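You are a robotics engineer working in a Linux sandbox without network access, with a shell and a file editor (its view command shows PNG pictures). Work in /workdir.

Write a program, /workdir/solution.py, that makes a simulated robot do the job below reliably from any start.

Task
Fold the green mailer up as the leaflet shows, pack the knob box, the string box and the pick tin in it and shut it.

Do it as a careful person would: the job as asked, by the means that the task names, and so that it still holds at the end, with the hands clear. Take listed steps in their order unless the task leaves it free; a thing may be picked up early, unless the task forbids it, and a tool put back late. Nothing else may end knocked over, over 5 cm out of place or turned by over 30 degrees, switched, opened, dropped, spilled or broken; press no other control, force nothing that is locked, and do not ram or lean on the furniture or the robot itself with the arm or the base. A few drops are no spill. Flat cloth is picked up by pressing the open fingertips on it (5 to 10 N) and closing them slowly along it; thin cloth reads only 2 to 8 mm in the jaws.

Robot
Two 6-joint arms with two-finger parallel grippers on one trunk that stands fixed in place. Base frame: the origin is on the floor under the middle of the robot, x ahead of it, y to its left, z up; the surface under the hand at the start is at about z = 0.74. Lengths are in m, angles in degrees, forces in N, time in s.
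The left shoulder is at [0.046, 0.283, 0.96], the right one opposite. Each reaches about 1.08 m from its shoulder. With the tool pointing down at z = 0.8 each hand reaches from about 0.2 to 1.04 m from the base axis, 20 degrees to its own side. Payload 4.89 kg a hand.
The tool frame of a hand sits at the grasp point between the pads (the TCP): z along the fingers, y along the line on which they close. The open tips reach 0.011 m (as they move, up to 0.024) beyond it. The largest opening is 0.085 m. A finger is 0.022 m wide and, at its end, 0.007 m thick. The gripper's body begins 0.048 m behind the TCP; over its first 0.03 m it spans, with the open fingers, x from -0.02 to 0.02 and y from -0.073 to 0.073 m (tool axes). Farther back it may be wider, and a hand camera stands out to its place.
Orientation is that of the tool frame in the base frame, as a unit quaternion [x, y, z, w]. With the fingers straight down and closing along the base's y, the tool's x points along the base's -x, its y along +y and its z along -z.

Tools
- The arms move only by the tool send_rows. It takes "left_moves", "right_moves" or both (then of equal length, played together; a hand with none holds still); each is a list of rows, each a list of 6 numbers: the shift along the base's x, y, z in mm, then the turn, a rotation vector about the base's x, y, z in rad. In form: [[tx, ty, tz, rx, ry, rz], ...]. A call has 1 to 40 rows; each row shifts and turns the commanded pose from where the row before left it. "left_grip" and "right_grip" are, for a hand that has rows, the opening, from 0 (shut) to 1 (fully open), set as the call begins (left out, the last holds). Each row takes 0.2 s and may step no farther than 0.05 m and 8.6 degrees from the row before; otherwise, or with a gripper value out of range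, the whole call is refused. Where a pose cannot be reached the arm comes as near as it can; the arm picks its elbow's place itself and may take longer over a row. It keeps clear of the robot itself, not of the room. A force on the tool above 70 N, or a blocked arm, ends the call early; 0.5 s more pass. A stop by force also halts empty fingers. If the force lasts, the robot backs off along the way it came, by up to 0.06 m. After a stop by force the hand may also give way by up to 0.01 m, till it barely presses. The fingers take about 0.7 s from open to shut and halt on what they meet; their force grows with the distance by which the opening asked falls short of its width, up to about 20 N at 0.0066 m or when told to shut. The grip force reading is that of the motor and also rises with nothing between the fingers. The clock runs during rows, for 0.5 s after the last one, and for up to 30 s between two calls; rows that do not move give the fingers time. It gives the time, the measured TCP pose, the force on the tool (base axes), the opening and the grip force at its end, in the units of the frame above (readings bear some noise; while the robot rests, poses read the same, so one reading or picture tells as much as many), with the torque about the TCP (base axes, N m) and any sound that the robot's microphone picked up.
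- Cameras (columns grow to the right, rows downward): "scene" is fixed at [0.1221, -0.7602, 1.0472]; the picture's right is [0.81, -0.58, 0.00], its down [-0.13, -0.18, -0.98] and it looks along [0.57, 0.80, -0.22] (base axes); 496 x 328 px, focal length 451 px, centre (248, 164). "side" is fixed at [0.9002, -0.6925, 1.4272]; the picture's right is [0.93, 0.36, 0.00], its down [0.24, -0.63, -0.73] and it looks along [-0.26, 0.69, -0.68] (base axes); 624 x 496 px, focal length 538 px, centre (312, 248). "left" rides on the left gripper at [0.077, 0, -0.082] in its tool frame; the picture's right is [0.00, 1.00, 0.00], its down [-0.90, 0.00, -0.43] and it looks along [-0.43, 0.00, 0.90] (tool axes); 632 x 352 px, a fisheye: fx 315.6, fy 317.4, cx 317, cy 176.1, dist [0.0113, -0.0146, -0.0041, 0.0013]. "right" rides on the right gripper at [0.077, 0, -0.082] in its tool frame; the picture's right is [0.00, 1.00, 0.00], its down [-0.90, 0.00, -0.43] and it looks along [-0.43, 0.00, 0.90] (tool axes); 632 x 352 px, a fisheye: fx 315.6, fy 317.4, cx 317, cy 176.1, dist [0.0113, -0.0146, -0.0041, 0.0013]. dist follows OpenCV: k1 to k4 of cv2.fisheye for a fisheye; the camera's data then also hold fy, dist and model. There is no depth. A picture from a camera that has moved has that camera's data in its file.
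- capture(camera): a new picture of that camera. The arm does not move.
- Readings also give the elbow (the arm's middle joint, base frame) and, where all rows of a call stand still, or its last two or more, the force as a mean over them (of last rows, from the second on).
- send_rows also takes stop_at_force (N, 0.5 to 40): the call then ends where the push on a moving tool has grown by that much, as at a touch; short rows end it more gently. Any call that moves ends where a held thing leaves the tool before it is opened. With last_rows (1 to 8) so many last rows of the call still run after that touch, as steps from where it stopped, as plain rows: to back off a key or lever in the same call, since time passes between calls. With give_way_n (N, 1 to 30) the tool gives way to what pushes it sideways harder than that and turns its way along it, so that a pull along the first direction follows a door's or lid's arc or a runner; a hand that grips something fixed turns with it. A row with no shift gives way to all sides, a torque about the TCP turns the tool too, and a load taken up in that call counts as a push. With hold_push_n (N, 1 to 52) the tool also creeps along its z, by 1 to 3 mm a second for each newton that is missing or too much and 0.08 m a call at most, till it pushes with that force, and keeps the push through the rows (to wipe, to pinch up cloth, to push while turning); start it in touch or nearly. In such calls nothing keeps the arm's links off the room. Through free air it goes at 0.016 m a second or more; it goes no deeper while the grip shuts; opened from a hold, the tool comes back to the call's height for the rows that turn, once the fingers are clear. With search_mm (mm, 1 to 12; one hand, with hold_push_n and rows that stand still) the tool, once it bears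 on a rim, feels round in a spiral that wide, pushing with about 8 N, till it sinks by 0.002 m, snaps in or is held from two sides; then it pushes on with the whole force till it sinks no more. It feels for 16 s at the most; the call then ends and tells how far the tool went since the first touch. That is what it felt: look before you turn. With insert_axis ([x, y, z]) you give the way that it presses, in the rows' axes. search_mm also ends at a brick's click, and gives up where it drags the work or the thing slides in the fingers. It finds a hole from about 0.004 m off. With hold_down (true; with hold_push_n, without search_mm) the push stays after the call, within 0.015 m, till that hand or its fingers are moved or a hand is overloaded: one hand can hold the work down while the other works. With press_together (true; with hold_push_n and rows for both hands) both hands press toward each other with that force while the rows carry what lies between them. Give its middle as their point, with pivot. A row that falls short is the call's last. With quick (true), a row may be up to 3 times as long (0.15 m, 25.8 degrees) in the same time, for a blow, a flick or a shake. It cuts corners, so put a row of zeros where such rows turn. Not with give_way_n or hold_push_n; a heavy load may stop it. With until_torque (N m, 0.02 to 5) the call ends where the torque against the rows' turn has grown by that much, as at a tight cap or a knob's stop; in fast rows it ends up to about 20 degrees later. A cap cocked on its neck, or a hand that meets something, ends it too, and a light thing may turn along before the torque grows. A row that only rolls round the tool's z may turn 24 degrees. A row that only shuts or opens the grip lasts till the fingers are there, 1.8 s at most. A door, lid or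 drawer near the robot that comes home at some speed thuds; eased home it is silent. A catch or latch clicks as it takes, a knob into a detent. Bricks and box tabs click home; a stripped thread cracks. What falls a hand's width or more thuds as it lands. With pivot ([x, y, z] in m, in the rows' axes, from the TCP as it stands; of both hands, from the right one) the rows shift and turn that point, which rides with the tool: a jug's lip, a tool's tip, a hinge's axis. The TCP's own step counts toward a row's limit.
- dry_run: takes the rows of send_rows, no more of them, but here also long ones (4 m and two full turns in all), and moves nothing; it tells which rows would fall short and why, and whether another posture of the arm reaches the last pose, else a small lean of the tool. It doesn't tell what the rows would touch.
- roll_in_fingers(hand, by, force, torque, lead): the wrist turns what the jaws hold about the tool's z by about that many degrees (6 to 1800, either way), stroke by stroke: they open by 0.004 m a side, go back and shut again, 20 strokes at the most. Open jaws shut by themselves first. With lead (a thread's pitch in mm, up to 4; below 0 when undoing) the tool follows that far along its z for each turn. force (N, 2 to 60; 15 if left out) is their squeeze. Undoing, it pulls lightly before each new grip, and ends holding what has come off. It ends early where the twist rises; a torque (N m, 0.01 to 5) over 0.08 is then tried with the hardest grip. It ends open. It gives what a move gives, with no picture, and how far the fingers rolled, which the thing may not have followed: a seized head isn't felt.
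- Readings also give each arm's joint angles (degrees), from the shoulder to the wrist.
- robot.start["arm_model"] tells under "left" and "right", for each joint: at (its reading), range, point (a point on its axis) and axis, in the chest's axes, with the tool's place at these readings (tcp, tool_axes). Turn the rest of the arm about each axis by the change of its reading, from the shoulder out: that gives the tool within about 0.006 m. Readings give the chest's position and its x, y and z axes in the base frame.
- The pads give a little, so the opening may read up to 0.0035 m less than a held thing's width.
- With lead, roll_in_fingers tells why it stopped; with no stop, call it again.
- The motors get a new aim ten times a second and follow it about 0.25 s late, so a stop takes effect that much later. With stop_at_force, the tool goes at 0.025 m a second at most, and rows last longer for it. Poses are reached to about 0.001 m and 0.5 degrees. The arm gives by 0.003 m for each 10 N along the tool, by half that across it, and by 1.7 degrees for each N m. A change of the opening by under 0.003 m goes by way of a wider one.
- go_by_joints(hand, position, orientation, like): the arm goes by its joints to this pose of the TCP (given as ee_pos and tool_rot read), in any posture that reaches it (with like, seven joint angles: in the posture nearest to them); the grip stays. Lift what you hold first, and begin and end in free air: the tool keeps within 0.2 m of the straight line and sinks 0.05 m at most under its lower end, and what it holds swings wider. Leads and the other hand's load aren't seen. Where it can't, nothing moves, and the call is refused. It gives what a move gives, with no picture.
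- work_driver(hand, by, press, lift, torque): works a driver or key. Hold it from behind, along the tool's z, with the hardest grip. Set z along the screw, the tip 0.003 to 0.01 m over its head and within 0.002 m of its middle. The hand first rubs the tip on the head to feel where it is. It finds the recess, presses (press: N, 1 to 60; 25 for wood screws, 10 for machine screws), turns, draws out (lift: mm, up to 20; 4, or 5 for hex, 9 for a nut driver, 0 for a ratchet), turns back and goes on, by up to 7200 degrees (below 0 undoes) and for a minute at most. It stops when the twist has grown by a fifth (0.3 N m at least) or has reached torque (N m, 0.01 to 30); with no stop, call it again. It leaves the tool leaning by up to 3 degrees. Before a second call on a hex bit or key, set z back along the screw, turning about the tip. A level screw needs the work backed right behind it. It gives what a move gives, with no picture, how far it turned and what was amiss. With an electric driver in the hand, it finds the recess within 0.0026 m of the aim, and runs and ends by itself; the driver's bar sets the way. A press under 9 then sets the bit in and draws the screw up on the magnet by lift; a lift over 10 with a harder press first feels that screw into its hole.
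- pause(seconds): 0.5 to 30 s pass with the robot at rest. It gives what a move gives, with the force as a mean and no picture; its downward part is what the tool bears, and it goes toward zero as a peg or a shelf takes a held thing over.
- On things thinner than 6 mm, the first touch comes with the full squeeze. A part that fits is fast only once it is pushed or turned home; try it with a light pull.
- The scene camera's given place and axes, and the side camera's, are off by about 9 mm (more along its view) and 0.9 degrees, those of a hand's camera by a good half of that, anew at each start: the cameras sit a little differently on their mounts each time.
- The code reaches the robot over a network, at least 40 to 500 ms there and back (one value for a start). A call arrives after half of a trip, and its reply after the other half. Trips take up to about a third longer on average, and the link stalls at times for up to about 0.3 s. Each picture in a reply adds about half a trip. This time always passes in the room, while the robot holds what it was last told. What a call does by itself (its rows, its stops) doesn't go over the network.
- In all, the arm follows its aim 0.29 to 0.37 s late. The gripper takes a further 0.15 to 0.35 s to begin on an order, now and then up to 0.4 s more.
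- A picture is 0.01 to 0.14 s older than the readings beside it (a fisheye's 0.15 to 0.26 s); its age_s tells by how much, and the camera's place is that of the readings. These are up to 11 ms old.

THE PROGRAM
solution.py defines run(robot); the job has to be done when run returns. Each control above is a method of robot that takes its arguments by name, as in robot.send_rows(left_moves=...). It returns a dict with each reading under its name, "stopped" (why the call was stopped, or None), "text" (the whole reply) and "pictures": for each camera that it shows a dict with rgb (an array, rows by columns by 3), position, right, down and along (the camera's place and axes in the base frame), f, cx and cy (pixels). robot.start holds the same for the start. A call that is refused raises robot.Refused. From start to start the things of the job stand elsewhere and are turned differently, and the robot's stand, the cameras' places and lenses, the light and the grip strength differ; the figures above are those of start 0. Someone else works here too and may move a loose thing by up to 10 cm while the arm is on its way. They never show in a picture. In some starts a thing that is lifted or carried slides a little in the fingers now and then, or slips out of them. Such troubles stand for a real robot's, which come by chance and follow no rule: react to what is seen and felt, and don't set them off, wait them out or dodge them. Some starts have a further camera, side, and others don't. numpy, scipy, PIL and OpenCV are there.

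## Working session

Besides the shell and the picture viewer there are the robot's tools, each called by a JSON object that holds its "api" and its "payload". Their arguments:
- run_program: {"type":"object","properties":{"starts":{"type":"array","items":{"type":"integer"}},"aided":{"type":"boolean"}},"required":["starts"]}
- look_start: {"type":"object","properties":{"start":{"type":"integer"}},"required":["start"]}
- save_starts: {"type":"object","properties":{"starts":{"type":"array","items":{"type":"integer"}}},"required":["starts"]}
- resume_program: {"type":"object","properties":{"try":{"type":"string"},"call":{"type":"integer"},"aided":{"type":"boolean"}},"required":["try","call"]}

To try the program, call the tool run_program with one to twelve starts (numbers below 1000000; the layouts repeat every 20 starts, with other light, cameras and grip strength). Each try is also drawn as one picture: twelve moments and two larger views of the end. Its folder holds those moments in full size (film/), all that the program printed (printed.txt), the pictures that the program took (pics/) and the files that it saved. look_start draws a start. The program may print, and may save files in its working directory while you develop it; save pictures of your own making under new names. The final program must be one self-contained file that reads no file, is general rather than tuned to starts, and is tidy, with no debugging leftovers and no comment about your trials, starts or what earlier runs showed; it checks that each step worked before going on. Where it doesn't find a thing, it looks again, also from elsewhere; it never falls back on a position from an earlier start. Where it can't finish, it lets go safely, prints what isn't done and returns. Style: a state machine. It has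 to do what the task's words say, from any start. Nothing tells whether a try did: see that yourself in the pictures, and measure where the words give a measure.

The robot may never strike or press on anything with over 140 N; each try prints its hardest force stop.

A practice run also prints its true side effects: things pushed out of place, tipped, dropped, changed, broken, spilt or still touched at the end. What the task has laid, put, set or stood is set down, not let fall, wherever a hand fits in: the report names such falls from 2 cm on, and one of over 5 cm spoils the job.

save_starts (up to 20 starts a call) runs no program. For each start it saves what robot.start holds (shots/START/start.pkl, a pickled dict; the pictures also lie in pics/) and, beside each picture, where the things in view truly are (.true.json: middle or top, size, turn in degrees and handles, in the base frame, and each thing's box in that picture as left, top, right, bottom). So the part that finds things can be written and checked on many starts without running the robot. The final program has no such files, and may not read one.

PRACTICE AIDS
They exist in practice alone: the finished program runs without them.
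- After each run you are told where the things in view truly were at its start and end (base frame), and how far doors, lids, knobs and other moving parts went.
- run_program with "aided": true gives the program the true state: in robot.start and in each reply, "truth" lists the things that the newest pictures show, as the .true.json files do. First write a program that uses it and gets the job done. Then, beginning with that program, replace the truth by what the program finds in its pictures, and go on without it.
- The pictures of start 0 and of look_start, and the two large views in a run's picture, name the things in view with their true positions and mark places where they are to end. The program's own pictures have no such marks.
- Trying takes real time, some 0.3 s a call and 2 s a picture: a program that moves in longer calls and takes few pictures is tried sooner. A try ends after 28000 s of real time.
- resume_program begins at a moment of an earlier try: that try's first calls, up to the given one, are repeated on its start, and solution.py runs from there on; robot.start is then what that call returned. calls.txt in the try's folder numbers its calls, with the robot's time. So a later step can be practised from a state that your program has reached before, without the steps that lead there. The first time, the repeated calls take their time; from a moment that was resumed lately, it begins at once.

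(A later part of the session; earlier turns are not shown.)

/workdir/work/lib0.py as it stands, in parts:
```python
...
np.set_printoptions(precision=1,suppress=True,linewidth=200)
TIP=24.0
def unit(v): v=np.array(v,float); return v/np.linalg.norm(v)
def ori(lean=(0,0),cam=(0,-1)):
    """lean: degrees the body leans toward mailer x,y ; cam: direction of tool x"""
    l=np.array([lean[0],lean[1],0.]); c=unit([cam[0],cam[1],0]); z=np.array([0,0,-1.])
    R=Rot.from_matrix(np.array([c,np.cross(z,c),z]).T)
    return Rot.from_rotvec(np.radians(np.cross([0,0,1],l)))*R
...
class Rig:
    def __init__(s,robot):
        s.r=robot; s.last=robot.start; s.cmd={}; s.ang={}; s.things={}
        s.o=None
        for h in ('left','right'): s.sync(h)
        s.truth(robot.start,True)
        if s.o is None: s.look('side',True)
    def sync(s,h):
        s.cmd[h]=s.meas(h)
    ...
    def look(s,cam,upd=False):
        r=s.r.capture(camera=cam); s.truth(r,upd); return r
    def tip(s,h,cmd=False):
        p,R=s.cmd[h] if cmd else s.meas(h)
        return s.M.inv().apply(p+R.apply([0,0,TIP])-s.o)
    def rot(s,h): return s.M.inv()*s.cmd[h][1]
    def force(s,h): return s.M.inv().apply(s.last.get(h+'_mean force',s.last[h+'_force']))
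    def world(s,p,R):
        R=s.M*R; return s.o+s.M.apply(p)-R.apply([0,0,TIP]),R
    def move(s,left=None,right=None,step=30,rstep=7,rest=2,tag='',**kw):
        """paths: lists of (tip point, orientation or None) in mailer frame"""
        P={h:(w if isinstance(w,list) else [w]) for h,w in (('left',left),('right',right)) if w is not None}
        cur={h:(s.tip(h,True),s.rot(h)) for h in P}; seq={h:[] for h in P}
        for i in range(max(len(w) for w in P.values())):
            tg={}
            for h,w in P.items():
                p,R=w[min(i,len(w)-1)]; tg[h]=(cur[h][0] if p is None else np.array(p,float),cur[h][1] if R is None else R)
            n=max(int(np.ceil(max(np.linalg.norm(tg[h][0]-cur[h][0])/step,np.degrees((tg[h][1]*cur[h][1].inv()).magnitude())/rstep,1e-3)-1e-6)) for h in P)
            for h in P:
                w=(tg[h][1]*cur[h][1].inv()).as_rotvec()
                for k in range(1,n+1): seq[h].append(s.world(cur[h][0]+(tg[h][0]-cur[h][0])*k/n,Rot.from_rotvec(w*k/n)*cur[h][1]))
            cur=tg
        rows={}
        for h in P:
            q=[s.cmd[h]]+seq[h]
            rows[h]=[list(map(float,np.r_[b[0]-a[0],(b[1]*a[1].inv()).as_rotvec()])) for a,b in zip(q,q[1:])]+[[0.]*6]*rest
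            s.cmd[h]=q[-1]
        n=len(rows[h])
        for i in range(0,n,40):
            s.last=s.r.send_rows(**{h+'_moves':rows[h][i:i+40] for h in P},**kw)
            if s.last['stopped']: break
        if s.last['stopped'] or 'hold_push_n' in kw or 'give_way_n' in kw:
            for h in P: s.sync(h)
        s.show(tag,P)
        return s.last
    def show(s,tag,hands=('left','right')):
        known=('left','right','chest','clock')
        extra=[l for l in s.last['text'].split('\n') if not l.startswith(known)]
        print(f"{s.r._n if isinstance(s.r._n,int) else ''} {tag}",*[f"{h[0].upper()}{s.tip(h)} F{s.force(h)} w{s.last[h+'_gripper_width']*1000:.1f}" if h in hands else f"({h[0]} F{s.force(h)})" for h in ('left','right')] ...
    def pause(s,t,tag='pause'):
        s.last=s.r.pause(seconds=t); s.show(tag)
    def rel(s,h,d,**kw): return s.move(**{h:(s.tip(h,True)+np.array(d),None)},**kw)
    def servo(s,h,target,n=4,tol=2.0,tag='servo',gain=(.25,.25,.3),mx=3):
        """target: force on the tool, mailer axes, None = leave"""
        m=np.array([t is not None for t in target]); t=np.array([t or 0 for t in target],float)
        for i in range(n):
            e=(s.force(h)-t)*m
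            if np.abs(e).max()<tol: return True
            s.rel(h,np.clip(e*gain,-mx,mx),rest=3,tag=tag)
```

{"api": "run_program", "payload": {"starts": [14], "aided": true}}

```text
start 14: the program ran to its end; ended at 57 s after 36 calls; force stops 0; side effects: parts box is still touched; picture: runs/008_start14/film.png
truly, at the start (base frame, m): green mailer middle [0.493, -0.163, 0.741], turned -82.0 degrees; knob box middle [0.46, 0.192, 0.751], turned -141.0 degrees; green mailer inside top [0.497, -0.163, 0.743], turned -82.0 degrees; string box middle [0.725, 0.044, 0.749], turned 26.0 degrees; pick tin middle [0.621, 0.091, 0.748], turned 115.0 degrees; green mailer right back ear middle [0.589, -0.268, 0.741], turned to 0.0 degrees (shut 90.0, open 0.0); green mailer right wall top middle [0.516, -0.324, 0.741], turned to -0.0 degrees (shut 90.0, open 0.0); green mailer right outer wall middle [0.511, -0.291, 0.741], turned to -0.0 degrees (shut 90.0, open 0.0); green mailer right lid wing middle [0.669, -0.248, 0.741], turned to 0.0 degrees (shut 90.0, open 0.0); green mailer right inner wall middle [0.521, -0.357, 0.741], turned to -0.0 degrees (shut 90.0, open 0.0); green mailer back wall middle [0.574, -0.151, 0.741], turned to -0.0 degrees (shut 90.0, open 0.0); green mailer right front ear middle [0.43, -0.291, 0.741], turned to -0.0 degrees (shut 90.0, open 0.0); green mailer lid middle [0.653, -0.14, 0.741], turned to -0.0 degrees (shut 90.0, open 0.0); saddle bridge middle [0.61, 0.283, 0.747], turned -87.0 degrees; tailpiece middle [0.61, 0.22, 0.746], turned -93.0 degrees; dome knob middle [0.71, 0.283, 0.749], turned -90.0 degrees
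truly, at the end (base frame, m): green mailer middle [0.494, -0.163, 0.741], turned -81.0 degrees; knob box middle [0.46, 0.192, 0.751], turned -141.0 degrees; green mailer inside top [0.498, -0.163, 0.743], turned -81.0 degrees; string box middle [0.725, 0.044, 0.749], turned 26.0 degrees; pick tin middle [0.621, 0.091, 0.748], turned 115.0 degrees; green mailer back wall middle [0.575, -0.151, 0.741], turned to 0.0 degrees (shut 90.0, open 0.0); green mailer front wall middle [0.416, -0.175, 0.754], turned to 24.5 degrees (shut 90.0, open 0.0); green mailer left back ear middle [0.556, -0.035, 0.742], turned to 0.1 degrees (shut 90.0, open 0.0); green mailer left outer wall middle [0.474, -0.036, 0.742], turned to 0.1 degrees (shut 90.0, open 0.0); green mailer right front ear middle [0.435, -0.291, 0.754], turned to -0.0 degrees (shut 90.0, open 0.0); green mailer left wall top middle [0.469, -0.002, 0.742], turned to -0.0 degrees (shut 90.0, open 0.0); green mailer left front ear middle [0.399, -0.059, 0.754], turned to 0.0 degrees (shut 90.0, open 0.0); green mailer lid middle [0.655, -0.138, 0.742], turned to -0.0 degrees (shut 90.0, open 0.0); green mailer left lid wing middle [0.638, -0.03, 0.742], turned to 0.0 degrees (shut 90.0, open 0.0); green mailer left inner wall middle [0.464, 0.03, 0.742], turned to -0.0 degrees (shut 90.0, open 0.0); green mailer right back ear middle [0.592, -0.267, 0.742], turned to 0.0 degrees (shut 90.0, open 0.0)
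truly, parts that move: green mailer right back ear turns from 90 (shut) to 0 (open) degrees: 0 at the start, 0 to 0 on the way, 0 at the end; green mailer right wall top turns from 90 (shut) to 0 (open) degrees: -0 at the start, -0 to -0 on the way, -0 at the end; green mailer right outer wall turns from 90 (shut) to 0 (open) degrees: -0 at the start, -0 to -0 on the way, 0 at the end; green mailer right lid wing turns from 90 (shut) to 0 (open) degrees: 0 at the start, 0 to 0 on the way, 0 at the end; green mailer right inner wall turns from 90 (shut) to 0 (open) degrees: -0 at the start, -0 to -0 on the way, -0 at the end; green mailer back wall turns from 90 (shut) to 0 (open) degrees: -0 at the start, -0 to 0.1 on the way, 0 at the end; green mailer right front ear turns from 90 (shut) to 0 (open) degrees: -0 at the start, -0 to -0 on the way, -0 at the end; green mailer lid turns from 90 (shut) to 0 (open) degrees: -0 at the start, -0 to -0 on the way, -0 at the end
.5  29.1  60.5] F[ 0.5 -0.2  0. ] w0.0 R[  24.6 -126.9   60.9] F[-0.2  0.1 -0. ] w0.0
3 near L[-35.9  30.6   4.2] F[-0.1  0.1  0.1] w0.0 R[  23.9 -125.2    2.2] F[ 0.2  0.8 -0.4] w0.0
4 servo L[-35.7  30.6   3.8] F[-0.3 -0.7  3.2] w0.0 (r F[-0.1  0.2  0.1])
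5 servo L[-35.4  30.9   3.5] F[-2.2 -1.7  6.2] w0.0 (r F[-0.1 -0.   0.1])
6 servo L[-35.3  31.1   3.2] F[-1.8  2.7 16.6] w0.0 (r F[-0.  -0.2 -0.2])
7 servo L[-35.3  31.1   3.1] F[-1.7  7.6 26.4] w0.0 (r F[-0.4  0.1 -0.3])
8 servo L[-35.4  31.1   2.9] F[-2.5  3.9 36.9] w0.0 (r F[-0.   0.2  0.1])
9 servo L[-35.3  31.    3. ] F[ 0.6  8.4 38.2] w0.0 (r F[-0.2  0.   0. ])
10 servo (l F[ 0.7  8.6 38.4]) R[  23.6 -124.8    1.5] F[-0.2 -0.   0.1] w0.0
11 servo (l F[ 0.6  8.3 38.2]) R[  24.5 -124.2    0.7] F[0.5 0.1 0.1] w0.0
12 servo (l F[ 0.7  8.2 38.5]) R[  25.2 -124.     0.2] F[ 0.1 -0.2 -0.3] w0.0
13 servo (l F[ 0.7  8.2 38.2]) R[  25.6 -123.7   -0.1] F[-0.8 -0.1  1.6] w0.0
14 servo (l F[ 0.8  8.2 38.3]) R[  25.7 -123.7    0. ] F[-1.  -5.9  1.4] w0.0
15 servo (l F[ 1.1  8.4 38. ]) R[  25.7 -123.7    0. ] F[ -2.  -11.4   5.2] w0.0
16 servo (l F[ 0.9  8.7 37.9]) R[  26.1 -123.3    0.2] F[ -0.5 -15.3   1.1] w0.0
17 servo (l F[ 0.8  8.9 37.9]) R[  26.3 -122.9    0.2] F[  1.8 -17.8   1.6] w0.0
18 arc4 (l F[ 0.4  9.2 38.1]) R[  26.3 -122.8    3. ] F[  3.6 -16.   -0.4] w0.0
  T  M[ 1.  -0.1  1. ] yaw -81.0 tilt 0 F=2.6
20 arc8 (l F[ 0.7  9.8 37.9]) R[  26.5 -121.8    6.8] F[  2.9 -18.4  -0.2] w0.0
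  T  M[0.1 1.  1. ] yaw -81.0 tilt 0 F=6.3
22 arc12 (l F[ 0.3 10.  38.1]) R[  26.5 -121.3   10.9] F[  5.  -16.3  -0.6] w0.0
  T  M[0.1 1.  1. ] yaw -81.0 tilt 0 F=10.2
24 arc16 (l F[ 0.1  9.9 38. ]) R[  26.6 -120.3   15.1] F[  4.1 -16.2  -0.6] w0.0
  T  M[0.1 1.  1. ] yaw -81.0 tilt 0 F=14.2
26 arc20 (l F[-0.  10.1 37.4]) R[  26.7 -119.4   18.5] F[  5.2 -17.2   0.6] w0.0
  T  M[0.1 1.  1. ] yaw -81.0 tilt 0 F=17.6
28 arc25 (l F[-0.  10.5 37.8]) R[  26.7 -117.2   24.4] F[  4.9 -19.7   3. ] w0.0
  T  M[0.1 1.  1. ] yaw -81.0 tilt 0 F=23.6
30 arc30 (l F[ 0.1 10.6 37.6]) R[  26.7 -114.2   29.4] F[  4.6 -17.6   4.4] w0.0
  T  M[0.1 1.  1. ] yaw -81.0 tilt 0 F=28.8
32 arc40 (l F[-0.3 10.8 37.7]) R[  26.5 -107.    40.6] F[  4.8 -15.3   7.5] w0.0
  T  M[0.1 1.  1. ] yaw -81.0 tilt 0 F=41.7
34 arc50 (l F[-0.3 10.5 37.9]) R[ 26.6 -98.2  49.1] F[  3.8 -12.4   9.3] w0.0
  T  M[0.1 1.  1. ] yaw -81.0 tilt 0 F=53.1
36 back (l F[-0.4 10.1 38.3]) R[  28.1 -123.5   46.5] F[ 0.2 -0.4 -0.2] w0.0
  T  M[0.1 1.  1. ] yaw -81.0 tilt 0 F=24.5
```

```bash
cd /workdir; cat > work/e1.py <<'E'
def run(robot):
    g=Rig(robot)
    def pt(a,r=45):
        a=np.radians(a); return np.array([25,-51.6-r*np.cos(a)-1.5*np.sin(a)-11,1.5+r*np.sin(a)-1.5*np.cos(a)])
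    g.pause(10); g.look('right')
    g.move(right=[([25,-125,12],None),([25,-118,12],None),([25,-112,25],None),([25,-100,35],None),([25,-85,42],None),(pt(90),None)],step=8,rest=3,tag='90')
    g.look('right')
    g.rel('right',[0,-45,0],step=10); g.look('right')
    for a in (110,125,140):
        g.move(right=[(pt(b),None) for b in np.linspace(90,a,5)],step=8,rest=3,tag=f'{a}')
        g.look('right')
        if a==125: g.pause(10); g.look('right')
        g.move(right=[(pt(b),None) for b in np.linspace(a,90,5)]+[(pt(90)-[0,30,0],None)],step=8,rest=3,tag=f'back')
        g.look('right')
        g.pause(20); g.look('right')
    g.pause(30);g.pause(30); g.look('right')
E
python3 - <<'E'
s=open('work/lib0.py').read()
s=s.replace("        for h in ('left','right'): s.sync(h)\n        s.truth","        if 'left_ee_pos' not in s.last: s.last=robot.pause(seconds=.5)\n        for h in ('left','right'): s.sync(h)\n        s.truth")
open('work/lib0.py','w').write(s)
E
cat work/lib0.py work/e1.py > solution.py
```

```text
(no output)
```

{"api": "resume_program", "payload": {"try": "008_start14", "call": 35, "aided": true}}

```text
start 14: the program ran to its end; ended at 240 s after 29 calls; force stops 0; side effects: parts box is still touched; picture: runs/009_start14/film.png
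truly, at the start (base frame, m): green mailer middle [0.493, -0.163, 0.741], turned -82.0 degrees; knob box middle [0.46, 0.192, 0.751], turned -141.0 degrees; green mailer inside top [0.497, -0.163, 0.743], turned -82.0 degrees; string box middle [0.725, 0.044, 0.749], turned 26.0 degrees; pick tin middle [0.621, 0.091, 0.748], turned 115.0 degrees; green mailer right back ear middle [0.589, -0.268, 0.741], turned to 0.0 degrees (shut 90.0, open 0.0); green mailer right wall top middle [0.516, -0.324, 0.741], turned to -0.0 degrees (shut 90.0, open 0.0); green mailer right outer wall middle [0.511, -0.291, 0.741], turned to -0.0 degrees (shut 90.0, open 0.0); green mailer right lid wing middle [0.669, -0.248, 0.741], turned to 0.0 degrees (shut 90.0, open 0.0); green mailer right inner wall middle [0.521, -0.357, 0.741], turned to -0.0 degrees (shut 90.0, open 0.0); green mailer back wall middle [0.574, -0.151, 0.741], turned to -0.0 degrees (shut 90.0, open 0.0); green mailer right front ear middle [0.43, -0.291, 0.741], turned to -0.0 degrees (shut 90.0, open 0.0); green mailer lid middle [0.653, -0.14, 0.741], turned to -0.0 degrees (shut 90.0, open 0.0); saddle bridge middle [0.61, 0.283, 0.747], turned -87.0 degrees; tailpiece middle [0.61, 0.22, 0.746], turned -93.0 degrees; dome knob middle [0.71, 0.283, 0.749], turned -90.0 degrees
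truly, at the end (base frame, m): green mailer middle [0.492, -0.164, 0.741], turned -81.0 degrees; knob box middle [0.46, 0.192, 0.751], turned -141.0 degrees; green mailer inside top [0.496, -0.163, 0.743], turned -81.0 degrees; string box middle [0.725, 0.044, 0.749], turned 26.0 degrees; pick tin middle [0.621, 0.091, 0.748], turned 115.0 degrees; green mailer front wall middle [0.42, -0.176, 0.763], turned to 44.8 degrees (shut 90.0, open 0.0); green mailer back wall middle [0.573, -0.151, 0.741], turned to 0.1 degrees (shut 90.0, open 0.0); green mailer left back ear middle [0.553, -0.035, 0.742], turned to 0.1 degrees (shut 90.0, open 0.0); green mailer left outer wall middle [0.472, -0.037, 0.742], turned to 0.2 degrees (shut 90.0, open 0.0); green mailer right front ear middle [0.44, -0.292, 0.762], turned to -0.0 degrees (shut 90.0, open 0.0); green mailer left wall top middle [0.466, -0.003, 0.742], turned to -0.0 degrees (shut 90.0, open 0.0); green mailer left front ear middle [0.402, -0.06, 0.762], turned to 0.0 degrees (shut 90.0, open 0.0); green mailer lid middle [0.653, -0.138, 0.742], turned to -0.1 degrees (shut 90.0, open 0.0); green mailer left lid wing middle [0.635, -0.03, 0.742], turned to 0.0 degrees (shut 90.0, open 0.0); green mailer left inner wall middle [0.461, 0.029, 0.742], turned to -0.0 degrees (shut 90.0, open 0.0); green mailer right outer wall middle [0.513, -0.291, 0.742], turned to 0.0 degrees (shut 90.0, open 0.0)
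truly, parts that move: green mailer right back ear turns from 90 (shut) to 0 (open) degrees: 0 at the start, 0 to 0 on the way, 0 at the end; green mailer right wall top turns from 90 (shut) to 0 (open) degrees: -0 at the start, -0 to -0 on the way, -0 at the end; green mailer right outer wall turns from 90 (shut) to 0 (open) degrees: -0 at the start, -0 to -0 on the way, 0 at the end; green mailer right lid wing turns from 90 (shut) to 0 (open) degrees: 0 at the start, 0 to 0 on the way, 0 at the end; green mailer right inner wall turns from 90 (shut) to 0 (open) degrees: -0 at the start, -0 to -0 on the way, -0 at the end; green mailer back wall turns from 90 (shut) to 0 (open) degrees: -0 at the start, -0 to 0.1 on the way, 0.1 at the end; green mailer right front ear turns from 90 (shut) to 0 (open) degrees: -0 at the start, -0 to -0 on the way, -0 at the end; green mailer lid turns from 90 (shut) to 0 (open) degrees: -0 at the start, -0.1 to -0 on the way, -0.1 at the end
  T 56.5 M[0. 0. 1.] yaw -81.0 tilt 0 F=24.5
2 pause L[-35.4  30.6   2.6] F[-0.2  9.2 38.3] w0.0 R[  25.9 -124.9   46.5] F[ 0.  0. -0.] w0.0
  T  M[0. 0. 1.] yaw -81.0 tilt 0 F=24.5
4 90 (l F[-0.   8.3 38.3]) R[ 25.4 -67.6  47.2] F[-0.1 -3.  -1.4] w0.0
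  T  M[0. 0. 1.] yaw -81.0 tilt 0 F=87.0
6  (l F[-0.2  8.  38.4]) R[  23.4 -109.3   46.8] F[-0.  -0.3  0.1] w0.0
  T  M[0. 0. 1.] yaw -81.0 tilt 0 F=45.0
8 110 (l F[-0.5  8.  38.7]) R[ 25.4 -51.   44.1] F[-0.1  0.1 -0.1] w0.0
  T  M[0. 0. 1.] yaw -81.0 tilt 0 F=45.0
10 back (l F[-1.   7.  38.7]) R[ 24.9 -94.9  47.5] F[-0. -0.  0.] w0.0
  T  M[-0.2 -1.   1. ] yaw -81.0 tilt 0 F=45.0
12 pause L[-35.3  29.5   2.9] F[-1.4  6.3 39. ] w0.0 R[ 24.9 -94.9  47.5] F[-0. -0.  0.] w0.0
  T  M[ 0.8 -1.1  1. ] yaw -81.0 tilt 0 F=45.0
14 125 (l F[-1.5  5.5 39.2]) R[ 24.6 -39.4  40.5] F[-0.2  0.1 -0.2] w0.0
  T  M[ 0.8 -1.1  1. ] yaw -81.0 tilt 0 F=45.0
16 pause L[-35.3  29.3   2.9] F[-1.2  5.4 39.1] w0.0 R[ 24.6 -39.4  40.5] F[-0.  0.  0.] w0.0
  T  M[ 0.8 -1.1  1. ] yaw -81.0 tilt 0 F=45.0
18 back (l F[-1.3  4.9 39.2]) R[ 23.9 -94.8  47.8] F[ 0.  -0.2  0.2] w0.0
  T  M[ 0.8 -1.1  1. ] yaw -81.0 tilt 0 F=45.0
20 pause L[-35.2  29.    2.9] F[-1.1  4.7 39.2] w0.0 R[ 23.9 -94.7  47.8] F[0.1 0.  0. ] w0.0
  T  M[ 0.8 -1.1  1. ] yaw -81.0 tilt 0 F=44.9
22 140 (l F[-0.9  4.3 39.1]) R[ 24.2 -30.1  32. ] F[-0.3  0.2 -0.1] w0.0
  T  M[ 0.8 -1.1  1. ] yaw -81.0 tilt 0 F=44.9
24 back (l F[-1.1  4.3 39.2]) R[ 25.5 -95.8  46.2] F[-0.2 -0.2  0. ] w0.0
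  T  M[ 0.8 -1.1  1. ] yaw -81.0 tilt 0 F=44.9
26 pause L[-34.9  28.6   2.7] F[-1.   3.9 39.3] w0.0 R[ 25.5 -95.8  46.2] F[ 0. -0. -0.] w0.0
  T  M[ 0.7 -2.1  1. ] yaw -81.0 tilt 0 F=44.9
28 pause L[-34.9  28.3   2.7] F[-0.9  3.3 39.3] w0.0 R[ 25.5 -95.8  46.2] F[-0.  0.  0.] w0.0
29 pause L[-34.8  28.2   2.7] F[-0.8  2.7 39.4] w0.0 R[ 25.5 -95.8  46.2] F[-0.  -0.1  0. ] w0.0
  T  M[ 0.7 -2.1  1. ] yaw -81.0 tilt 0 F=44.8
```

```bash
cd /workdir; cat > work/e1.py <<'E'
def run(robot):
    g=Rig(robot)
    X=60
    def pt(a,r=45):
        a=np.radians(a); return np.array([X,-51.6-r*np.cos(a)-1.5*np.sin(a)-11,1.5+r*np.sin(a)-1.5*np.cos(a)])
    g.move(right=[([X,-128,20],ori((15,0))),([X,-115,20],None)],step=12)
    for a in (105,120,135,150,165,178):
        g.move(right=[([X,-100,32],None),([X,-85,42],None)]+[(pt(b),None) for b in np.linspace(90,a,8)],step=12,rest=4,tag=f'{a}')
        g.look('right')
        g.move(right=[(pt(b),None) for b in np.linspace(a,90,6)]+[([X,-115,25],None)],step=15,rest=3,tag=f'back')
        g.look('right')
    g.pause(30); g.look('right')
E
cat work/lib0.py work/e1.py > solution.py
```

```text
(no output)
```

{"api": "resume_program", "payload": {"try": "008_start14", "call": 35, "aided": true}}

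```text
start 14: the program ran to its end; ended at 146 s after 27 calls; force stops 0; side effects: parts box is still touched; picture: runs/010_start14/film.png
truly, at the start (base frame, m): green mailer middle [0.493, -0.163, 0.741], turned -82.0 degrees; knob box middle [0.46, 0.192, 0.751], turned -141.0 degrees; green mailer inside top [0.497, -0.163, 0.743], turned -82.0 degrees; string box middle [0.725, 0.044, 0.749], turned 26.0 degrees; pick tin middle [0.621, 0.091, 0.748], turned 115.0 degrees; green mailer right back ear middle [0.589, -0.268, 0.741], turned to 0.0 degrees (shut 90.0, open 0.0); green mailer right wall top middle [0.516, -0.324, 0.741], turned to -0.0 degrees (shut 90.0, open 0.0); green mailer right outer wall middle [0.511, -0.291, 0.741], turned to -0.0 degrees (shut 90.0, open 0.0); green mailer right lid wing middle [0.669, -0.248, 0.741], turned to 0.0 degrees (shut 90.0, open 0.0); green mailer right inner wall middle [0.521, -0.357, 0.741], turned to -0.0 degrees (shut 90.0, open 0.0); green mailer back wall middle [0.574, -0.151, 0.741], turned to -0.0 degrees (shut 90.0, open 0.0); green mailer right front ear middle [0.43, -0.291, 0.741], turned to -0.0 degrees (shut 90.0, open 0.0); green mailer lid middle [0.653, -0.14, 0.741], turned to -0.0 degrees (shut 90.0, open 0.0); saddle bridge middle [0.61, 0.283, 0.747], turned -87.0 degrees; tailpiece middle [0.61, 0.22, 0.746], turned -93.0 degrees; dome knob middle [0.71, 0.283, 0.749], turned -90.0 degrees
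truly, at the end (base frame, m): green mailer middle [0.493, -0.164, 0.741], turned -81.0 degrees; knob box middle [0.46, 0.192, 0.751], turned -141.0 degrees; green mailer inside top [0.497, -0.163, 0.743], turned -81.0 degrees; string box middle [0.725, 0.044, 0.749], turned 26.0 degrees; pick tin middle [0.621, 0.091, 0.748], turned 115.0 degrees; green mailer back wall middle [0.574, -0.15, 0.741], turned to 0.1 degrees (shut 90.0, open 0.0); green mailer right front ear middle [0.448, -0.285, 0.772], turned to -39.6 degrees (shut 90.0, open 0.0); green mailer front wall middle [0.444, -0.172, 0.772], turned to 94.3 degrees (shut 90.0, open 0.0); green mailer left back ear middle [0.553, -0.035, 0.742], turned to 0.1 degrees (shut 90.0, open 0.0); green mailer left outer wall middle [0.472, -0.037, 0.742], turned to 0.1 degrees (shut 90.0, open 0.0); green mailer left front ear middle [0.412, -0.064, 0.772], turned to -41.4 degrees (shut 90.0, open 0.0); green mailer left wall top middle [0.467, -0.003, 0.742], turned to -0.0 degrees (shut 90.0, open 0.0); green mailer right outer wall middle [0.514, -0.291, 0.742], turned to 0.2 degrees (shut 90.0, open 0.0); green mailer lid middle [0.653, -0.137, 0.742], turned to -0.1 degrees (shut 90.0, open 0.0); green mailer left lid wing middle [0.636, -0.03, 0.742], turned to -0.0 degrees (shut 90.0, open 0.0); green mailer left inner wall middle [0.461, 0.029, 0.742], turned to -0.0 degrees (shut 90.0, open 0.0)
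truly, parts that move: green mailer right back ear turns from 90 (shut) to 0 (open) degrees: 0 at the start, 0 to 0.1 on the way, 0.1 at the end; green mailer right wall top turns from 90 (shut) to 0 (open) degrees: -0 at the start, -0 to -0 on the way, -0 at the end; green mailer right outer wall turns from 90 (shut) to 0 (open) degrees: -0 at the start, -0 to 0.2 on the way, 0.2 at the end; green mailer right lid wing turns from 90 (shut) to 0 (open) degrees: 0 at the start, 0 to 0 on the way, 0 at the end; green mailer right inner wall turns from 90 (shut) to 0 (open) degrees: -0 at the start, -0 to -0 on the way, -0 at the end; green mailer back wall turns from 90 (shut) to 0 (open) degrees: -0 at the start, -0 to 0.1 on the way, 0.1 at the end; green mailer right front ear turns from 90 (shut) to 0 (open) degrees: -0 at the start, -74.2 to -0 on the way, -39.6 at the end; green mailer lid turns from 90 (shut) to 0 (open) degrees: -0 at the start, -0.1 to -0 on the way, -0.1 at the end
  T 56.5 M[0. 0. 1.] yaw -81.0 tilt 0 F=24.5
2  (l F[-0.2  9.7 37.8]) R[  60.3 -118.    19.2] F[ 0.9 -4.5  1.4] w0.0
3 105 (l F[ 0.1  9.6 38.3]) R[ 59.8 -55.3  45.6] F[-1.3 -3.5  2.1] w0.0
  T  M[0. 0. 1.] yaw -81.0 tilt 0 F=100.6
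5 back (l F[-0.4  9.1 38.3]) R[  61.6 -117.3   25. ] F[-0.1  0.2 -0.2] w0.0
  T  M[0. 0. 1.] yaw -81.0 tilt 0 F=54.0
7 120 (l F[-0.2  8.6 38.4]) R[ 60.9 -42.1  41.7] F[ 0.5 -3.   2. ] w0.0
  T  M[0. 0. 1.] yaw -81.0 tilt 0 F=118.7
9 back (l F[-0.3  8.1 38.4]) R[  59.7 -116.8   25.7] F[-0.  -0.1  0. ] w0.0
  T  M[0. 0. 1.] yaw -81.0 tilt 0 F=64.7
11 135 (l F[-0.2  7.9 38.6]) R[ 59.4 -32.9  34.7] F[-0.3 -2.1  2.9] w0.0
  T  M[0. 0. 1.] yaw -81.0 tilt 0 F=133.7
13 back (l F[-0.4  7.5 38.6]) R[  60.  -116.4   24.6] F[-0.1 -0.1  0.1] w0.0
  T  M[0. 0. 1.] yaw -81.0 tilt 0 F=74.2
15 150 (l F[-1.3  7.7 38.5]) R[ 60.6 -28.   27.5] F[-2.3 -9.4 11.9] w0.0
  T  M[0. 0. 1.] yaw -81.0 tilt 0 F=145.0 lFE=-22.8 rFE=-22.8
17 back (l F[-1.5  7.  38.8]) R[  59.8 -117.    24.4] F[-0.1 -0.4  0. ] w0.0
  T  M[ 1.  -0.2  1. ] yaw -81.0 tilt 0 F=82.0 lFE=-7.9 rFE=-7.9
19 165 (l F[-0.6  7.4 38.2]) R[ 60.9 -23.1  18. ] F[  1.7 -11.   20.9] w0.0
  T  M[ 1.  -0.2  1. ] yaw -81.0 tilt 0 F=158.9 lFE=-70.3 rFE=-70.3
21 back (l F[-1.3  6.6 39. ]) R[  59.5 -115.5   24.3] F[-0. -0.  0.] w0.0
  T  M[ 0.8 -1.1  1. ] yaw -81.0 tilt 0 F=89.8 lFE=-34.7 rFE=-34.7
23 178 (l F[ 0.3  8.  37.3]) R[ 60.5 -22.   15.6] F[ -3.5 -14.3  36.3] w0.0
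  T  M[ 0.8 -1.1  1. ] yaw -81.0 tilt 0 F=161.8 lFE=-78.9 rFE=-74.2
25 back (l F[-1.3  6.  39. ]) R[  60.6 -117.3   24. ] F[-0.1  0.1 -0.2] w0.0
  T  M[ 0.8 -1.1  1. ] yaw -81.0 tilt 0 F=94.3 lFE=-41.5 rFE=-39.6
27 pause L[-35.   29.4   2.8] F[-1.1  5.4 39.1] w0.0 R[  60.6 -117.3   24. ] F[0. 0. 0.] w0.0
  T  M[ 0.8 -1.1  1. ] yaw -81.0 tilt 0 F=94.3 lFE=-41.4 rFE=-39.6
```

```bash
cd /workdir; python3 - <<'E'
s=open('work/lib0.py').read()
s=s.replace("TIP=24.0\n","def reach(w): return np.sqrt(57.5**2-(w/2-5.7)**2)-33.2\n")
s=s.replace("s.o=None\n","s.o=None; s.pt={h:np.array([0,0,24.]) for h in ('left','right')}\n")
s=s.replace("p+R.apply([0,0,TIP])-s.o","p+R.apply(s.pt[h])-s.o").replace("def world(s,p,R)","def world(s,h,p,R)").replace("R.apply([0,0,TIP]),R","R.apply(s.pt[h]),R").replace("s.world(cur","s.world(h,cur")
s=s.replace("        print(f\"{s.r._n","        if tag or extra: print(f\"{s.r._n")
s=s.replace("s.rel(h,np.clip(e*gain,-mx,mx),rest=3,tag=tag)","s.rel(h,np.clip(e*gain,-mx,mx),rest=3)")
s+='''    def grip(s,h,w):
        s.rel(h,[0,0,0],rest=4,**{h+'_grip':min(1,w/85)})
    def point(s,h,w=0,x=0,y=0): s.pt[h]=np.array([x,y,reach(w)])
    def settle(s,h,p,R=None):
        R=s.rot(h) if R is None else R
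        s.sync(h); s.move(**{h:(p,R)})
    def hop(s,h,p,R,z,**kw):
        R0=s.rot(h); s.sync(h); q=s.tip(h)
        s.move(**{h:[([q[0],q[1],max(z,q[2])],R0),([p[0],p[1],z],R),(p,R)]},**kw)
    def hold(s,h,x,y,R,f=20,lat=(0,0),z=60,top=3):
        s.point(h)
        s.hop(h,[x,y,top+14],R,z,**{h+'_grip':0})
        low=max(abs(R.apply([11,7,0])[2]),abs(R.apply([11,-7,0])[2]))
        s.settle(h,[x,y,top+low-1],R)
        s.servo(h,(None,None,10),mx=3,tol=6)
        s.servo(h,(lat[0],lat[1],f),mx=6,tol=3,n=5); s.show('hold',[h])
    def unhold(s,h):
        s.servo(h,(0,0,6),mx=12,tol=3,n=2)
        s.rel(h,[0,0,12])
    def edge(s,h,e,u,L,R,N,amax,z=40):
        e=np.array([e[0],e[1],0.]);u=np.array([u[0],u[1],0.]); s.point(h)
        half=max(abs(R.apply([11,7,0])@u),abs(R.apply([11,-7,0])@u))
        p=e-u*(half+3)
        s.hop(h,p+[0,0,10],R,z,**{h+'_grip':0}); s.settle(h,p+[0,0,.5],R)
        s.servo(h,(None,None,3),tol=1.5)
        k=int(abs(u[1])>.5); t=[None,None,2]; t[k]=-N*u[k]
        s.servo(h,t,n=9,mx=2.5,tol=1.7); s.show('edge',[h])
        p0=s.tip(h,True)
        s.move(**{h:[(p0+u*L*(1-np.cos(a))+[0,0,.6+L*np.sin(a)],None) for a in np.radians(np.linspace(0,amax,13)[1:])]},rest=3,tag='arc')
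        s.rel(h,-u*(L*(1-np.cos(np.radians(amax)))+8),step=8)
'''
open('work/lib0.py','w').write(s)
E
cat > work/e1.py <<'E'
def run(robot):
    g=Rig(robot)
    g.hold('left',-20,-15,ori((-25,-10)),38,(0,-8))
    g.edge('right',(0,267),(0,-1),54.5,ori(),17,50)
    g.hop('right',[120,230,70],ori((40,0)),70,right_grip=1)
    g.look('right')
    g.servo('left',(0,0,20),mx=6)
    # scoop: outer finger is at mailer +x
    R=ori((40,0)); sy=np.sign(R.apply([0,1,0])[0])
    g.point('right',85,0,sy*42.6)
    g.move(right=([92,236,15],R)); g.settle('right',[90,236,6]); g.show('pre')
    g.move(right=[([82,236,6],None),([74,236,9],None)],step=3,tag='under',rest=3); g.look('right')
    r=183
    def pt(a): a=np.radians(a); return ([72,51.6+r*np.cos(a),5+r*np.sin(a)],None)
    a0=0
    for a in (15,40,70,95):
        g.move(right=[pt(b) for b in np.linspace(a0,a,7)[1:]],tag=f'a{a}',rest=3); a0=a; g.look('scene')
E
cat work/lib0.py work/e1.py > solution.py
```

```text
(no output)
```

{"api": "run_program", "payload": {"starts": [14], "aided": true}}

```text
start 14: the program ran to its end; ended at 81 s after 38 calls; force stops 0; side effects: parts box is still touched; picture: runs/011_start14/film.png
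truly, at the start (base frame, m): green mailer middle [0.493, -0.163, 0.741], turned -82.0 degrees; knob box middle [0.46, 0.192, 0.751], turned -141.0 degrees; green mailer inside top [0.497, -0.163, 0.743], turned -82.0 degrees; string box middle [0.725, 0.044, 0.749], turned 26.0 degrees; pick tin middle [0.621, 0.091, 0.748], turned 115.0 degrees; green mailer right back ear middle [0.589, -0.268, 0.741], turned to 0.0 degrees (shut 90.0, open 0.0); green mailer right wall top middle [0.516, -0.324, 0.741], turned to -0.0 degrees (shut 90.0, open 0.0); green mailer right outer wall middle [0.511, -0.291, 0.741], turned to -0.0 degrees (shut 90.0, open 0.0); green mailer right lid wing middle [0.669, -0.248, 0.741], turned to 0.0 degrees (shut 90.0, open 0.0); green mailer right inner wall middle [0.521, -0.357, 0.741], turned to -0.0 degrees (shut 90.0, open 0.0); green mailer back wall middle [0.574, -0.151, 0.741], turned to -0.0 degrees (shut 90.0, open 0.0); green mailer right front ear middle [0.43, -0.291, 0.741], turned to -0.0 degrees (shut 90.0, open 0.0); green mailer lid middle [0.653, -0.14, 0.741], turned to -0.0 degrees (shut 90.0, open 0.0); saddle bridge middle [0.61, 0.283, 0.747], turned -87.0 degrees; tailpiece middle [0.61, 0.22, 0.746], turned -93.0 degrees; dome knob middle [0.71, 0.283, 0.749], turned -90.0 degrees
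truly, at the end (base frame, m): green mailer middle [0.493, -0.162, 0.741], turned -80.0 degrees; knob box middle [0.46, 0.192, 0.751], turned -141.0 degrees; green mailer inside top [0.497, -0.161, 0.743], turned -80.0 degrees; string box middle [0.725, 0.044, 0.749], turned 26.0 degrees; pick tin middle [0.621, 0.091, 0.748], turned 115.0 degrees; green mailer front wall middle [0.413, -0.176, 0.742], turned to 0.1 degrees (shut 90.0, open 0.0); green mailer left outer wall middle [0.472, -0.035, 0.742], turned to 0.1 degrees (shut 90.0, open 0.0); green mailer back wall middle [0.574, -0.148, 0.742], turned to 0.0 degrees (shut 90.0, open 0.0); green mailer left front ear middle [0.394, -0.06, 0.742], turned to 0.0 degrees (shut 90.0, open 0.0); green mailer left back ear middle [0.553, -0.032, 0.742], turned to 0.0 degrees (shut 90.0, open 0.0); green mailer left wall top middle [0.466, -0.001, 0.742], turned to -0.0 degrees (shut 90.0, open 0.0); green mailer right front ear middle [0.434, -0.291, 0.742], turned to 0.0 degrees (shut 90.0, open 0.0); green mailer right outer wall middle [0.515, -0.289, 0.742], turned to 0.0 degrees (shut 90.0, open 0.0); green mailer left inner wall middle [0.46, 0.031, 0.742], turned to -0.0 degrees (shut 90.0, open 0.0); green mailer right back ear middle [0.593, -0.264, 0.742], turned to 0.0 degrees (shut 90.0, open 0.0); green mailer lid middle [0.654, -0.134, 0.742], turned to 0.7 degrees (shut 90.0, open 0.0)
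truly, parts that move: green mailer right back ear turns from 90 (shut) to 0 (open) degrees: 0 at the start, 0 to 0 on the way, 0 at the end; green mailer right wall top turns from 90 (shut) to 0 (open) degrees: -0 at the start, -0 to -0 on the way, -0 at the end; green mailer right outer wall turns from 90 (shut) to 0 (open) degrees: -0 at the start, -0 to -0 on the way, 0 at the end; green mailer right lid wing turns from 90 (shut) to 0 (open) degrees: 0 at the start, 0 to 0 on the way, 0 at the end; green mailer right inner wall turns from 90 (shut) to 0 (open) degrees: -0 at the start, -0 to -0 on the way, -0 at the end; green mailer back wall turns from 90 (shut) to 0 (open) degrees: -0 at the start, -0 to 10.3 on the way, 0 at the end; green mailer right front ear turns from 90 (shut) to 0 (open) degrees: -0 at the start, -0 to -0 on the way, 0 at the end; green mailer lid turns from 90 (shut) to 0 (open) degrees: -0 at the start, -0 to 6.9 on the way, 0.7 at the end
  T 0.0 M[0. 0. 1.] yaw -82.0 tilt 0 
8 hold L[-20.8 -14.5   4.4] F[-2.1 -9.  36.6] w0.0 (r F[-0.   0.1  0.1])
20 edge (l F[-0.8 -6.3 36.5]) R[ -0.1 278.2   0.3] F[ 1.1 17.4  0.8] w0.2
21 arc (l F[-1.6 -7.6 36.5]) R[ -0.1 256.9  43.6] F[ 6.  11.5  8. ] w0.2
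  T  M[0. 0. 1.] yaw -82.0 tilt 0 TF=24.0
29 pre L[-20.5 -15.    4.6] F[-0.5 -0.8 21.5] w0.0 R[ 89.8 237.4   6. ] F[0.1 0.3 0.1] w85.2
30 under (l F[-2.1 -1.1 21.8]) R[ 77.  238.5  10.6] F[ 4.4  2.7 -0.2] w85.2
  T  M[-1.   0.1  1. ] yaw -81.0 tilt 0 B=0.7 LID=0.8 TF=24.0
32 a15 (l F[-3.1 -0.6 22. ]) R[ 73.3 229.7  52.1] F[ 2.7 -0.2 -1.3] w85.2
  T  M[-1.   0.1  1. ] yaw -80.0 tilt 0 B=10.3 LID=6.9 TF=24.1
34 a40 (l F[-2.1  1.1 21.3]) R[ 71.5 194.3 123.8] F[ 0.2 -0.3 -0.1] w85.2
  T  M[-1.   0.1  1. ] yaw -80.0 tilt 0 LID=0.7 TF=23.7
36 a70 (l F[-2.5  1.3 21.4]) R[ 72.1 114.6 178.5] F[ 0.  -0.1  0. ] w85.2
  T  M[-1.   0.1  1. ] yaw -80.0 tilt 0 LID=0.7
38 a95 (l F[-2.2  0.9 21.1]) R[ 72.9  37.  188.1] F[ 0.1 -0.1 -0.3] w85.2
  T  M[-1.   0.1  1. ] yaw -80.0 tilt 0 LID=0.7
```

```bash
cd /workdir; cat > work/e1.py <<'E'
def run(robot):
    g=Rig(robot)
    R=ori((60,0)); sy=np.sign(R.apply([0,1,0])[0])
    g.point('right',85,0,sy*42.6)
    g.move(right=[([110,236,50],R),([92,238,18],R)]); g.settle('right',[90,240,10]); g.show('pre')
    g.move(right=[([78,240,10],None),([60,240,16],None)],step=3,tag='under',rest=3); g.look('right')
    r=183
    def pt(a): a=np.radians(a); return ([60,51.6+r*np.cos(a)+11*min(a/.5,1),r*np.sin(a)],None)
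    a0=5
    for a in (15,40,70,100):
        g.move(right=[pt(b) for b in np.linspace(a0,a,7)[1:]],tag=f'a{a}',rest=3); a0=a; g.look('scene')
    g.unhold('left')
    g.hold('left',-160,0,ori((-25,0)),25,z=25)
    g.look('scene')
    for a in (120,140,150):
        g.move(right=[pt(b) for b in np.linspace(a0,a,7)[1:]],tag=f'a{a}',rest=3); a0=a; g.look('scene')
E
cat work/lib0.py work/e1.py > solution.py; sed -n 22,26p runs/011_start14/calls.txt
```

```text
22 52.8 s send_rows
23 53.2 s capture
24 55.2 s send_rows
25 57.1 s send_rows
26 58.9 s send_rows
```

{"api": "resume_program", "payload": {"try": "011_start14", "call": 23, "aided": true}}

```text
start 14: the program ran to its end; ended at 103 s after 27 calls; force stops 0; side effects: parts box left side is still touched; parts box left roll is still touched; picture: runs/012_start14/film.png
truly, at the start (base frame, m): green mailer middle [0.493, -0.163, 0.741], turned -82.0 degrees; knob box middle [0.46, 0.192, 0.751], turned -141.0 degrees; green mailer inside top [0.497, -0.163, 0.743], turned -82.0 degrees; string box middle [0.725, 0.044, 0.749], turned 26.0 degrees; pick tin middle [0.621, 0.091, 0.748], turned 115.0 degrees; green mailer right back ear middle [0.589, -0.268, 0.741], turned to 0.0 degrees (shut 90.0, open 0.0); green mailer right wall top middle [0.516, -0.324, 0.741], turned to -0.0 degrees (shut 90.0, open 0.0); green mailer right outer wall middle [0.511, -0.291, 0.741], turned to -0.0 degrees (shut 90.0, open 0.0); green mailer right lid wing middle [0.669, -0.248, 0.741], turned to 0.0 degrees (shut 90.0, open 0.0); green mailer right inner wall middle [0.521, -0.357, 0.741], turned to -0.0 degrees (shut 90.0, open 0.0); green mailer back wall middle [0.574, -0.151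, 0.741], turned to -0.0 degrees (shut 90.0, open 0.0); green mailer right front ear middle [0.43, -0.291, 0.741], turned to -0.0 degrees (shut 90.0, open 0.0); green mailer lid middle [0.653, -0.14, 0.741], turned to -0.0 degrees (shut 90.0, open 0.0); saddle bridge middle [0.61, 0.283, 0.747], turned -87.0 degrees; tailpiece middle [0.61, 0.22, 0.746], turned -93.0 degrees; dome knob middle [0.71, 0.283, 0.749], turned -90.0 degrees
truly, at the end (base frame, m): green mailer middle [0.497, -0.159, 0.742], turned -78.0 degrees; knob box middle [0.46, 0.192, 0.751], turned -141.0 degrees; green mailer inside top [0.501, -0.159, 0.743], turned -78.0 degrees; string box middle [0.725, 0.044, 0.749], turned 26.0 degrees; pick tin middle [0.621, 0.091, 0.748], turned 115.0 degrees; green mailer left wall top middle [0.463, 0.0, 0.741], turned to 0.8 degrees (shut 90.0, open 0.0); green mailer left inner wall middle [0.456, 0.032, 0.742], turned to 0.0 degrees (shut 90.0, open 0.0); green mailer left outer wall middle [0.47, -0.033, 0.741], turned to -0.1 degrees (shut 90.0, open 0.0); green mailer left back ear middle [0.551, -0.028, 0.742], turned to 0.0 degrees (shut 90.0, open 0.0); green mailer left front ear middle [0.394, -0.061, 0.742], turned to 0.0 degrees (shut 90.0, open 0.0); green mailer front wall middle [0.417, -0.176, 0.742], turned to 0.3 degrees (shut 90.0, open 0.0); green mailer right front ear middle [0.443, -0.291, 0.742], turned to 0.0 degrees (shut 90.0, open 0.0); green mailer left lid wing middle [0.633, -0.019, 0.742], turned to 0.1 degrees (shut 90.0, open 0.0); green mailer back wall middle [0.577, -0.142, 0.742], turned to -0.0 degrees (shut 90.0, open 0.0); green mailer right outer wall middle [0.524, -0.286, 0.742], turned to 0.0 degrees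 (shut 90.0, open 0.0); green mailer right wall top middle [0.531, -0.319, 0.742], turned to -0.0 degrees (shut 90.0, open 0.0)
truly, parts that move: green mailer right back ear turns from 90 (shut) to 0 (open) degrees: 0 at the start, 0 to 0 on the way, 0 at the end; green mailer right wall top turns from 90 (shut) to 0 (open) degrees: -0 at the start, -0 to -0 on the way, -0 at the end; green mailer right outer wall turns from 90 (shut) to 0 (open) degrees: -0 at the start, -0 to -0 on the way, 0 at the end; green mailer right lid wing turns from 90 (shut) to 0 (open) degrees: 0 at the start, 0 to 0.1 on the way, 0.1 at the end; green mailer right inner wall turns from 90 (shut) to 0 (open) degrees: -0 at the start, -0 to -0 on the way, -0 at the end; green mailer back wall turns from 90 (shut) to 0 (open) degrees: -0 at the start, -0 to 8.3 on the way, -0 at the end; green mailer right front ear turns from 90 (shut) to 0 (open) degrees: -0 at the start, -0 to -0 on the way, 0 at the end; green mailer lid turns from 90 (shut) to 0 (open) degrees: -0 at the start, -0 to 5.2 on the way, 0.6 at the end
  T 53.2 M[0. 0. 1.] yaw -82.0 tilt 0 TF=24.0
3 pre L[-20.7 -14.8   4.4] F[-1.2 -7.5 36.3] w0.2 R[ 90.6 241.1   9.8] F[ 0.1  0.1 -0.1] w85.4
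4 under (l F[-5.2 -2.6 36.6]) R[ 63.8 242.   18.9] F[ 7.3  5.  -0. ] w85.4
  T  M[-2.6  3.4  1. ] yaw -78.0 tilt 0 B=1.2 LID=2.1 TF=26.2
6 a15 (l F[-5.3 -2.  36.3]) R[ 62.  233.5  48.5] F[ 3.9 -1.1 -1.3] w85.3
  T  M[-3.5  3.5  1. ] yaw -78.0 tilt 0 B=8.3 LID=5.2 TF=25.2
8 a40 (l F[-4.8 -1.5 36.5]) R[ 60.8 201.4 118. ] F[-0.4 -0.4  0.1] w85.3
  T  M[-3.5  3.5  1. ] yaw -78.0 tilt 0 TF=24.4
10 a70 (l F[-4.8 -0.9 36.1]) R[ 61.8 124.9 173. ] F[-0.  -0.2  0. ] w85.3
  T  M[-3.5  3.5  1. ] yaw -78.0 tilt 0 LID=0.7
12 a100 (l F[-4.5 -0.9 36.1]) R[ 60.1  30.1 179.8] F[ 0.1 -0.3 -0. ] w85.3
  T  M[-3.5  3.5  1. ] yaw -78.0 tilt 0 LID=0.7
21 hold L[-160.    -1.4    3.3] F[-2.1 -1.2 23.9] w0.2 (r F[-0.  -0.1  0.1])
  T  M[-3.4  4.5  2. ] yaw -78.0 tilt 0 LID=0.6 lT=0.7
23 a120 (l F[-1.5 -1.  23.8]) R[ 61.3 -29.6 159.7] F[-0.1 -0.2 -0.3] w85.3
  T  M[-3.4  4.5  2. ] yaw -78.0 tilt 0 LID=0.6 lT=0.7
25 a140 (l F[-1.4 -1.1 24. ]) R[ 60.7 -76.4 118.7] F[ 0.1  0.1 -0.2] w85.3
  T  M[-3.4  4.5  2. ] yaw -78.0 tilt 0 lT=0.8
27 a150 (l F[-1.4 -1.1 23.8]) R[ 61.6 -96.1  92.6] F[ 0.1 -0.2 -0.2] w85.3
  T  M[-3.4  4.5  2. ] yaw -78.0 tilt 0 lT=0.8
```

```bash
cd /workdir; cat > work/e1.py <<'E'
def run(robot):
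    g=Rig(robot)
    R=ori((60,0)); sy=np.sign(R.apply([0,1,0])[0])
    g.point('right',85,0,sy*42.6)
    g.move(right=[([60,282,50],R),([60,282,18],R)]); g.settle('right',[58,280,10.5]); g.show('pre')
    g.move(right=[([58,255,10.5],None),([58,243,16],None),([58,235,30],None)],step=4,tag='under',rest=3); g.look('right')
    r=183
    def pt(a): a=np.radians(a); return ([58,51.6+r*np.cos(a)+11*min(a/.5,1),r*np.sin(a)],None)
    a0=10
    for a in (20,40,70,100):
        g.move(right=[pt(b) for b in np.linspace(a0,a,7)[1:]],tag=f'a{a}',rest=3); a0=a; g.look('right')
    g.unhold('left')
    g.hold('left',-160,0,ori((-25,0)),25,z=25)
    g.look('right')
    for a in (120,140,150):
        g.move(right=[pt(b) for b in np.linspace(a0,a,7)[1:]],tag=f'a{a}',rest=3); a0=a; g.look('right')
E
cat work/lib0.py work/e1.py > solution.py
```

```text
(no output)
```

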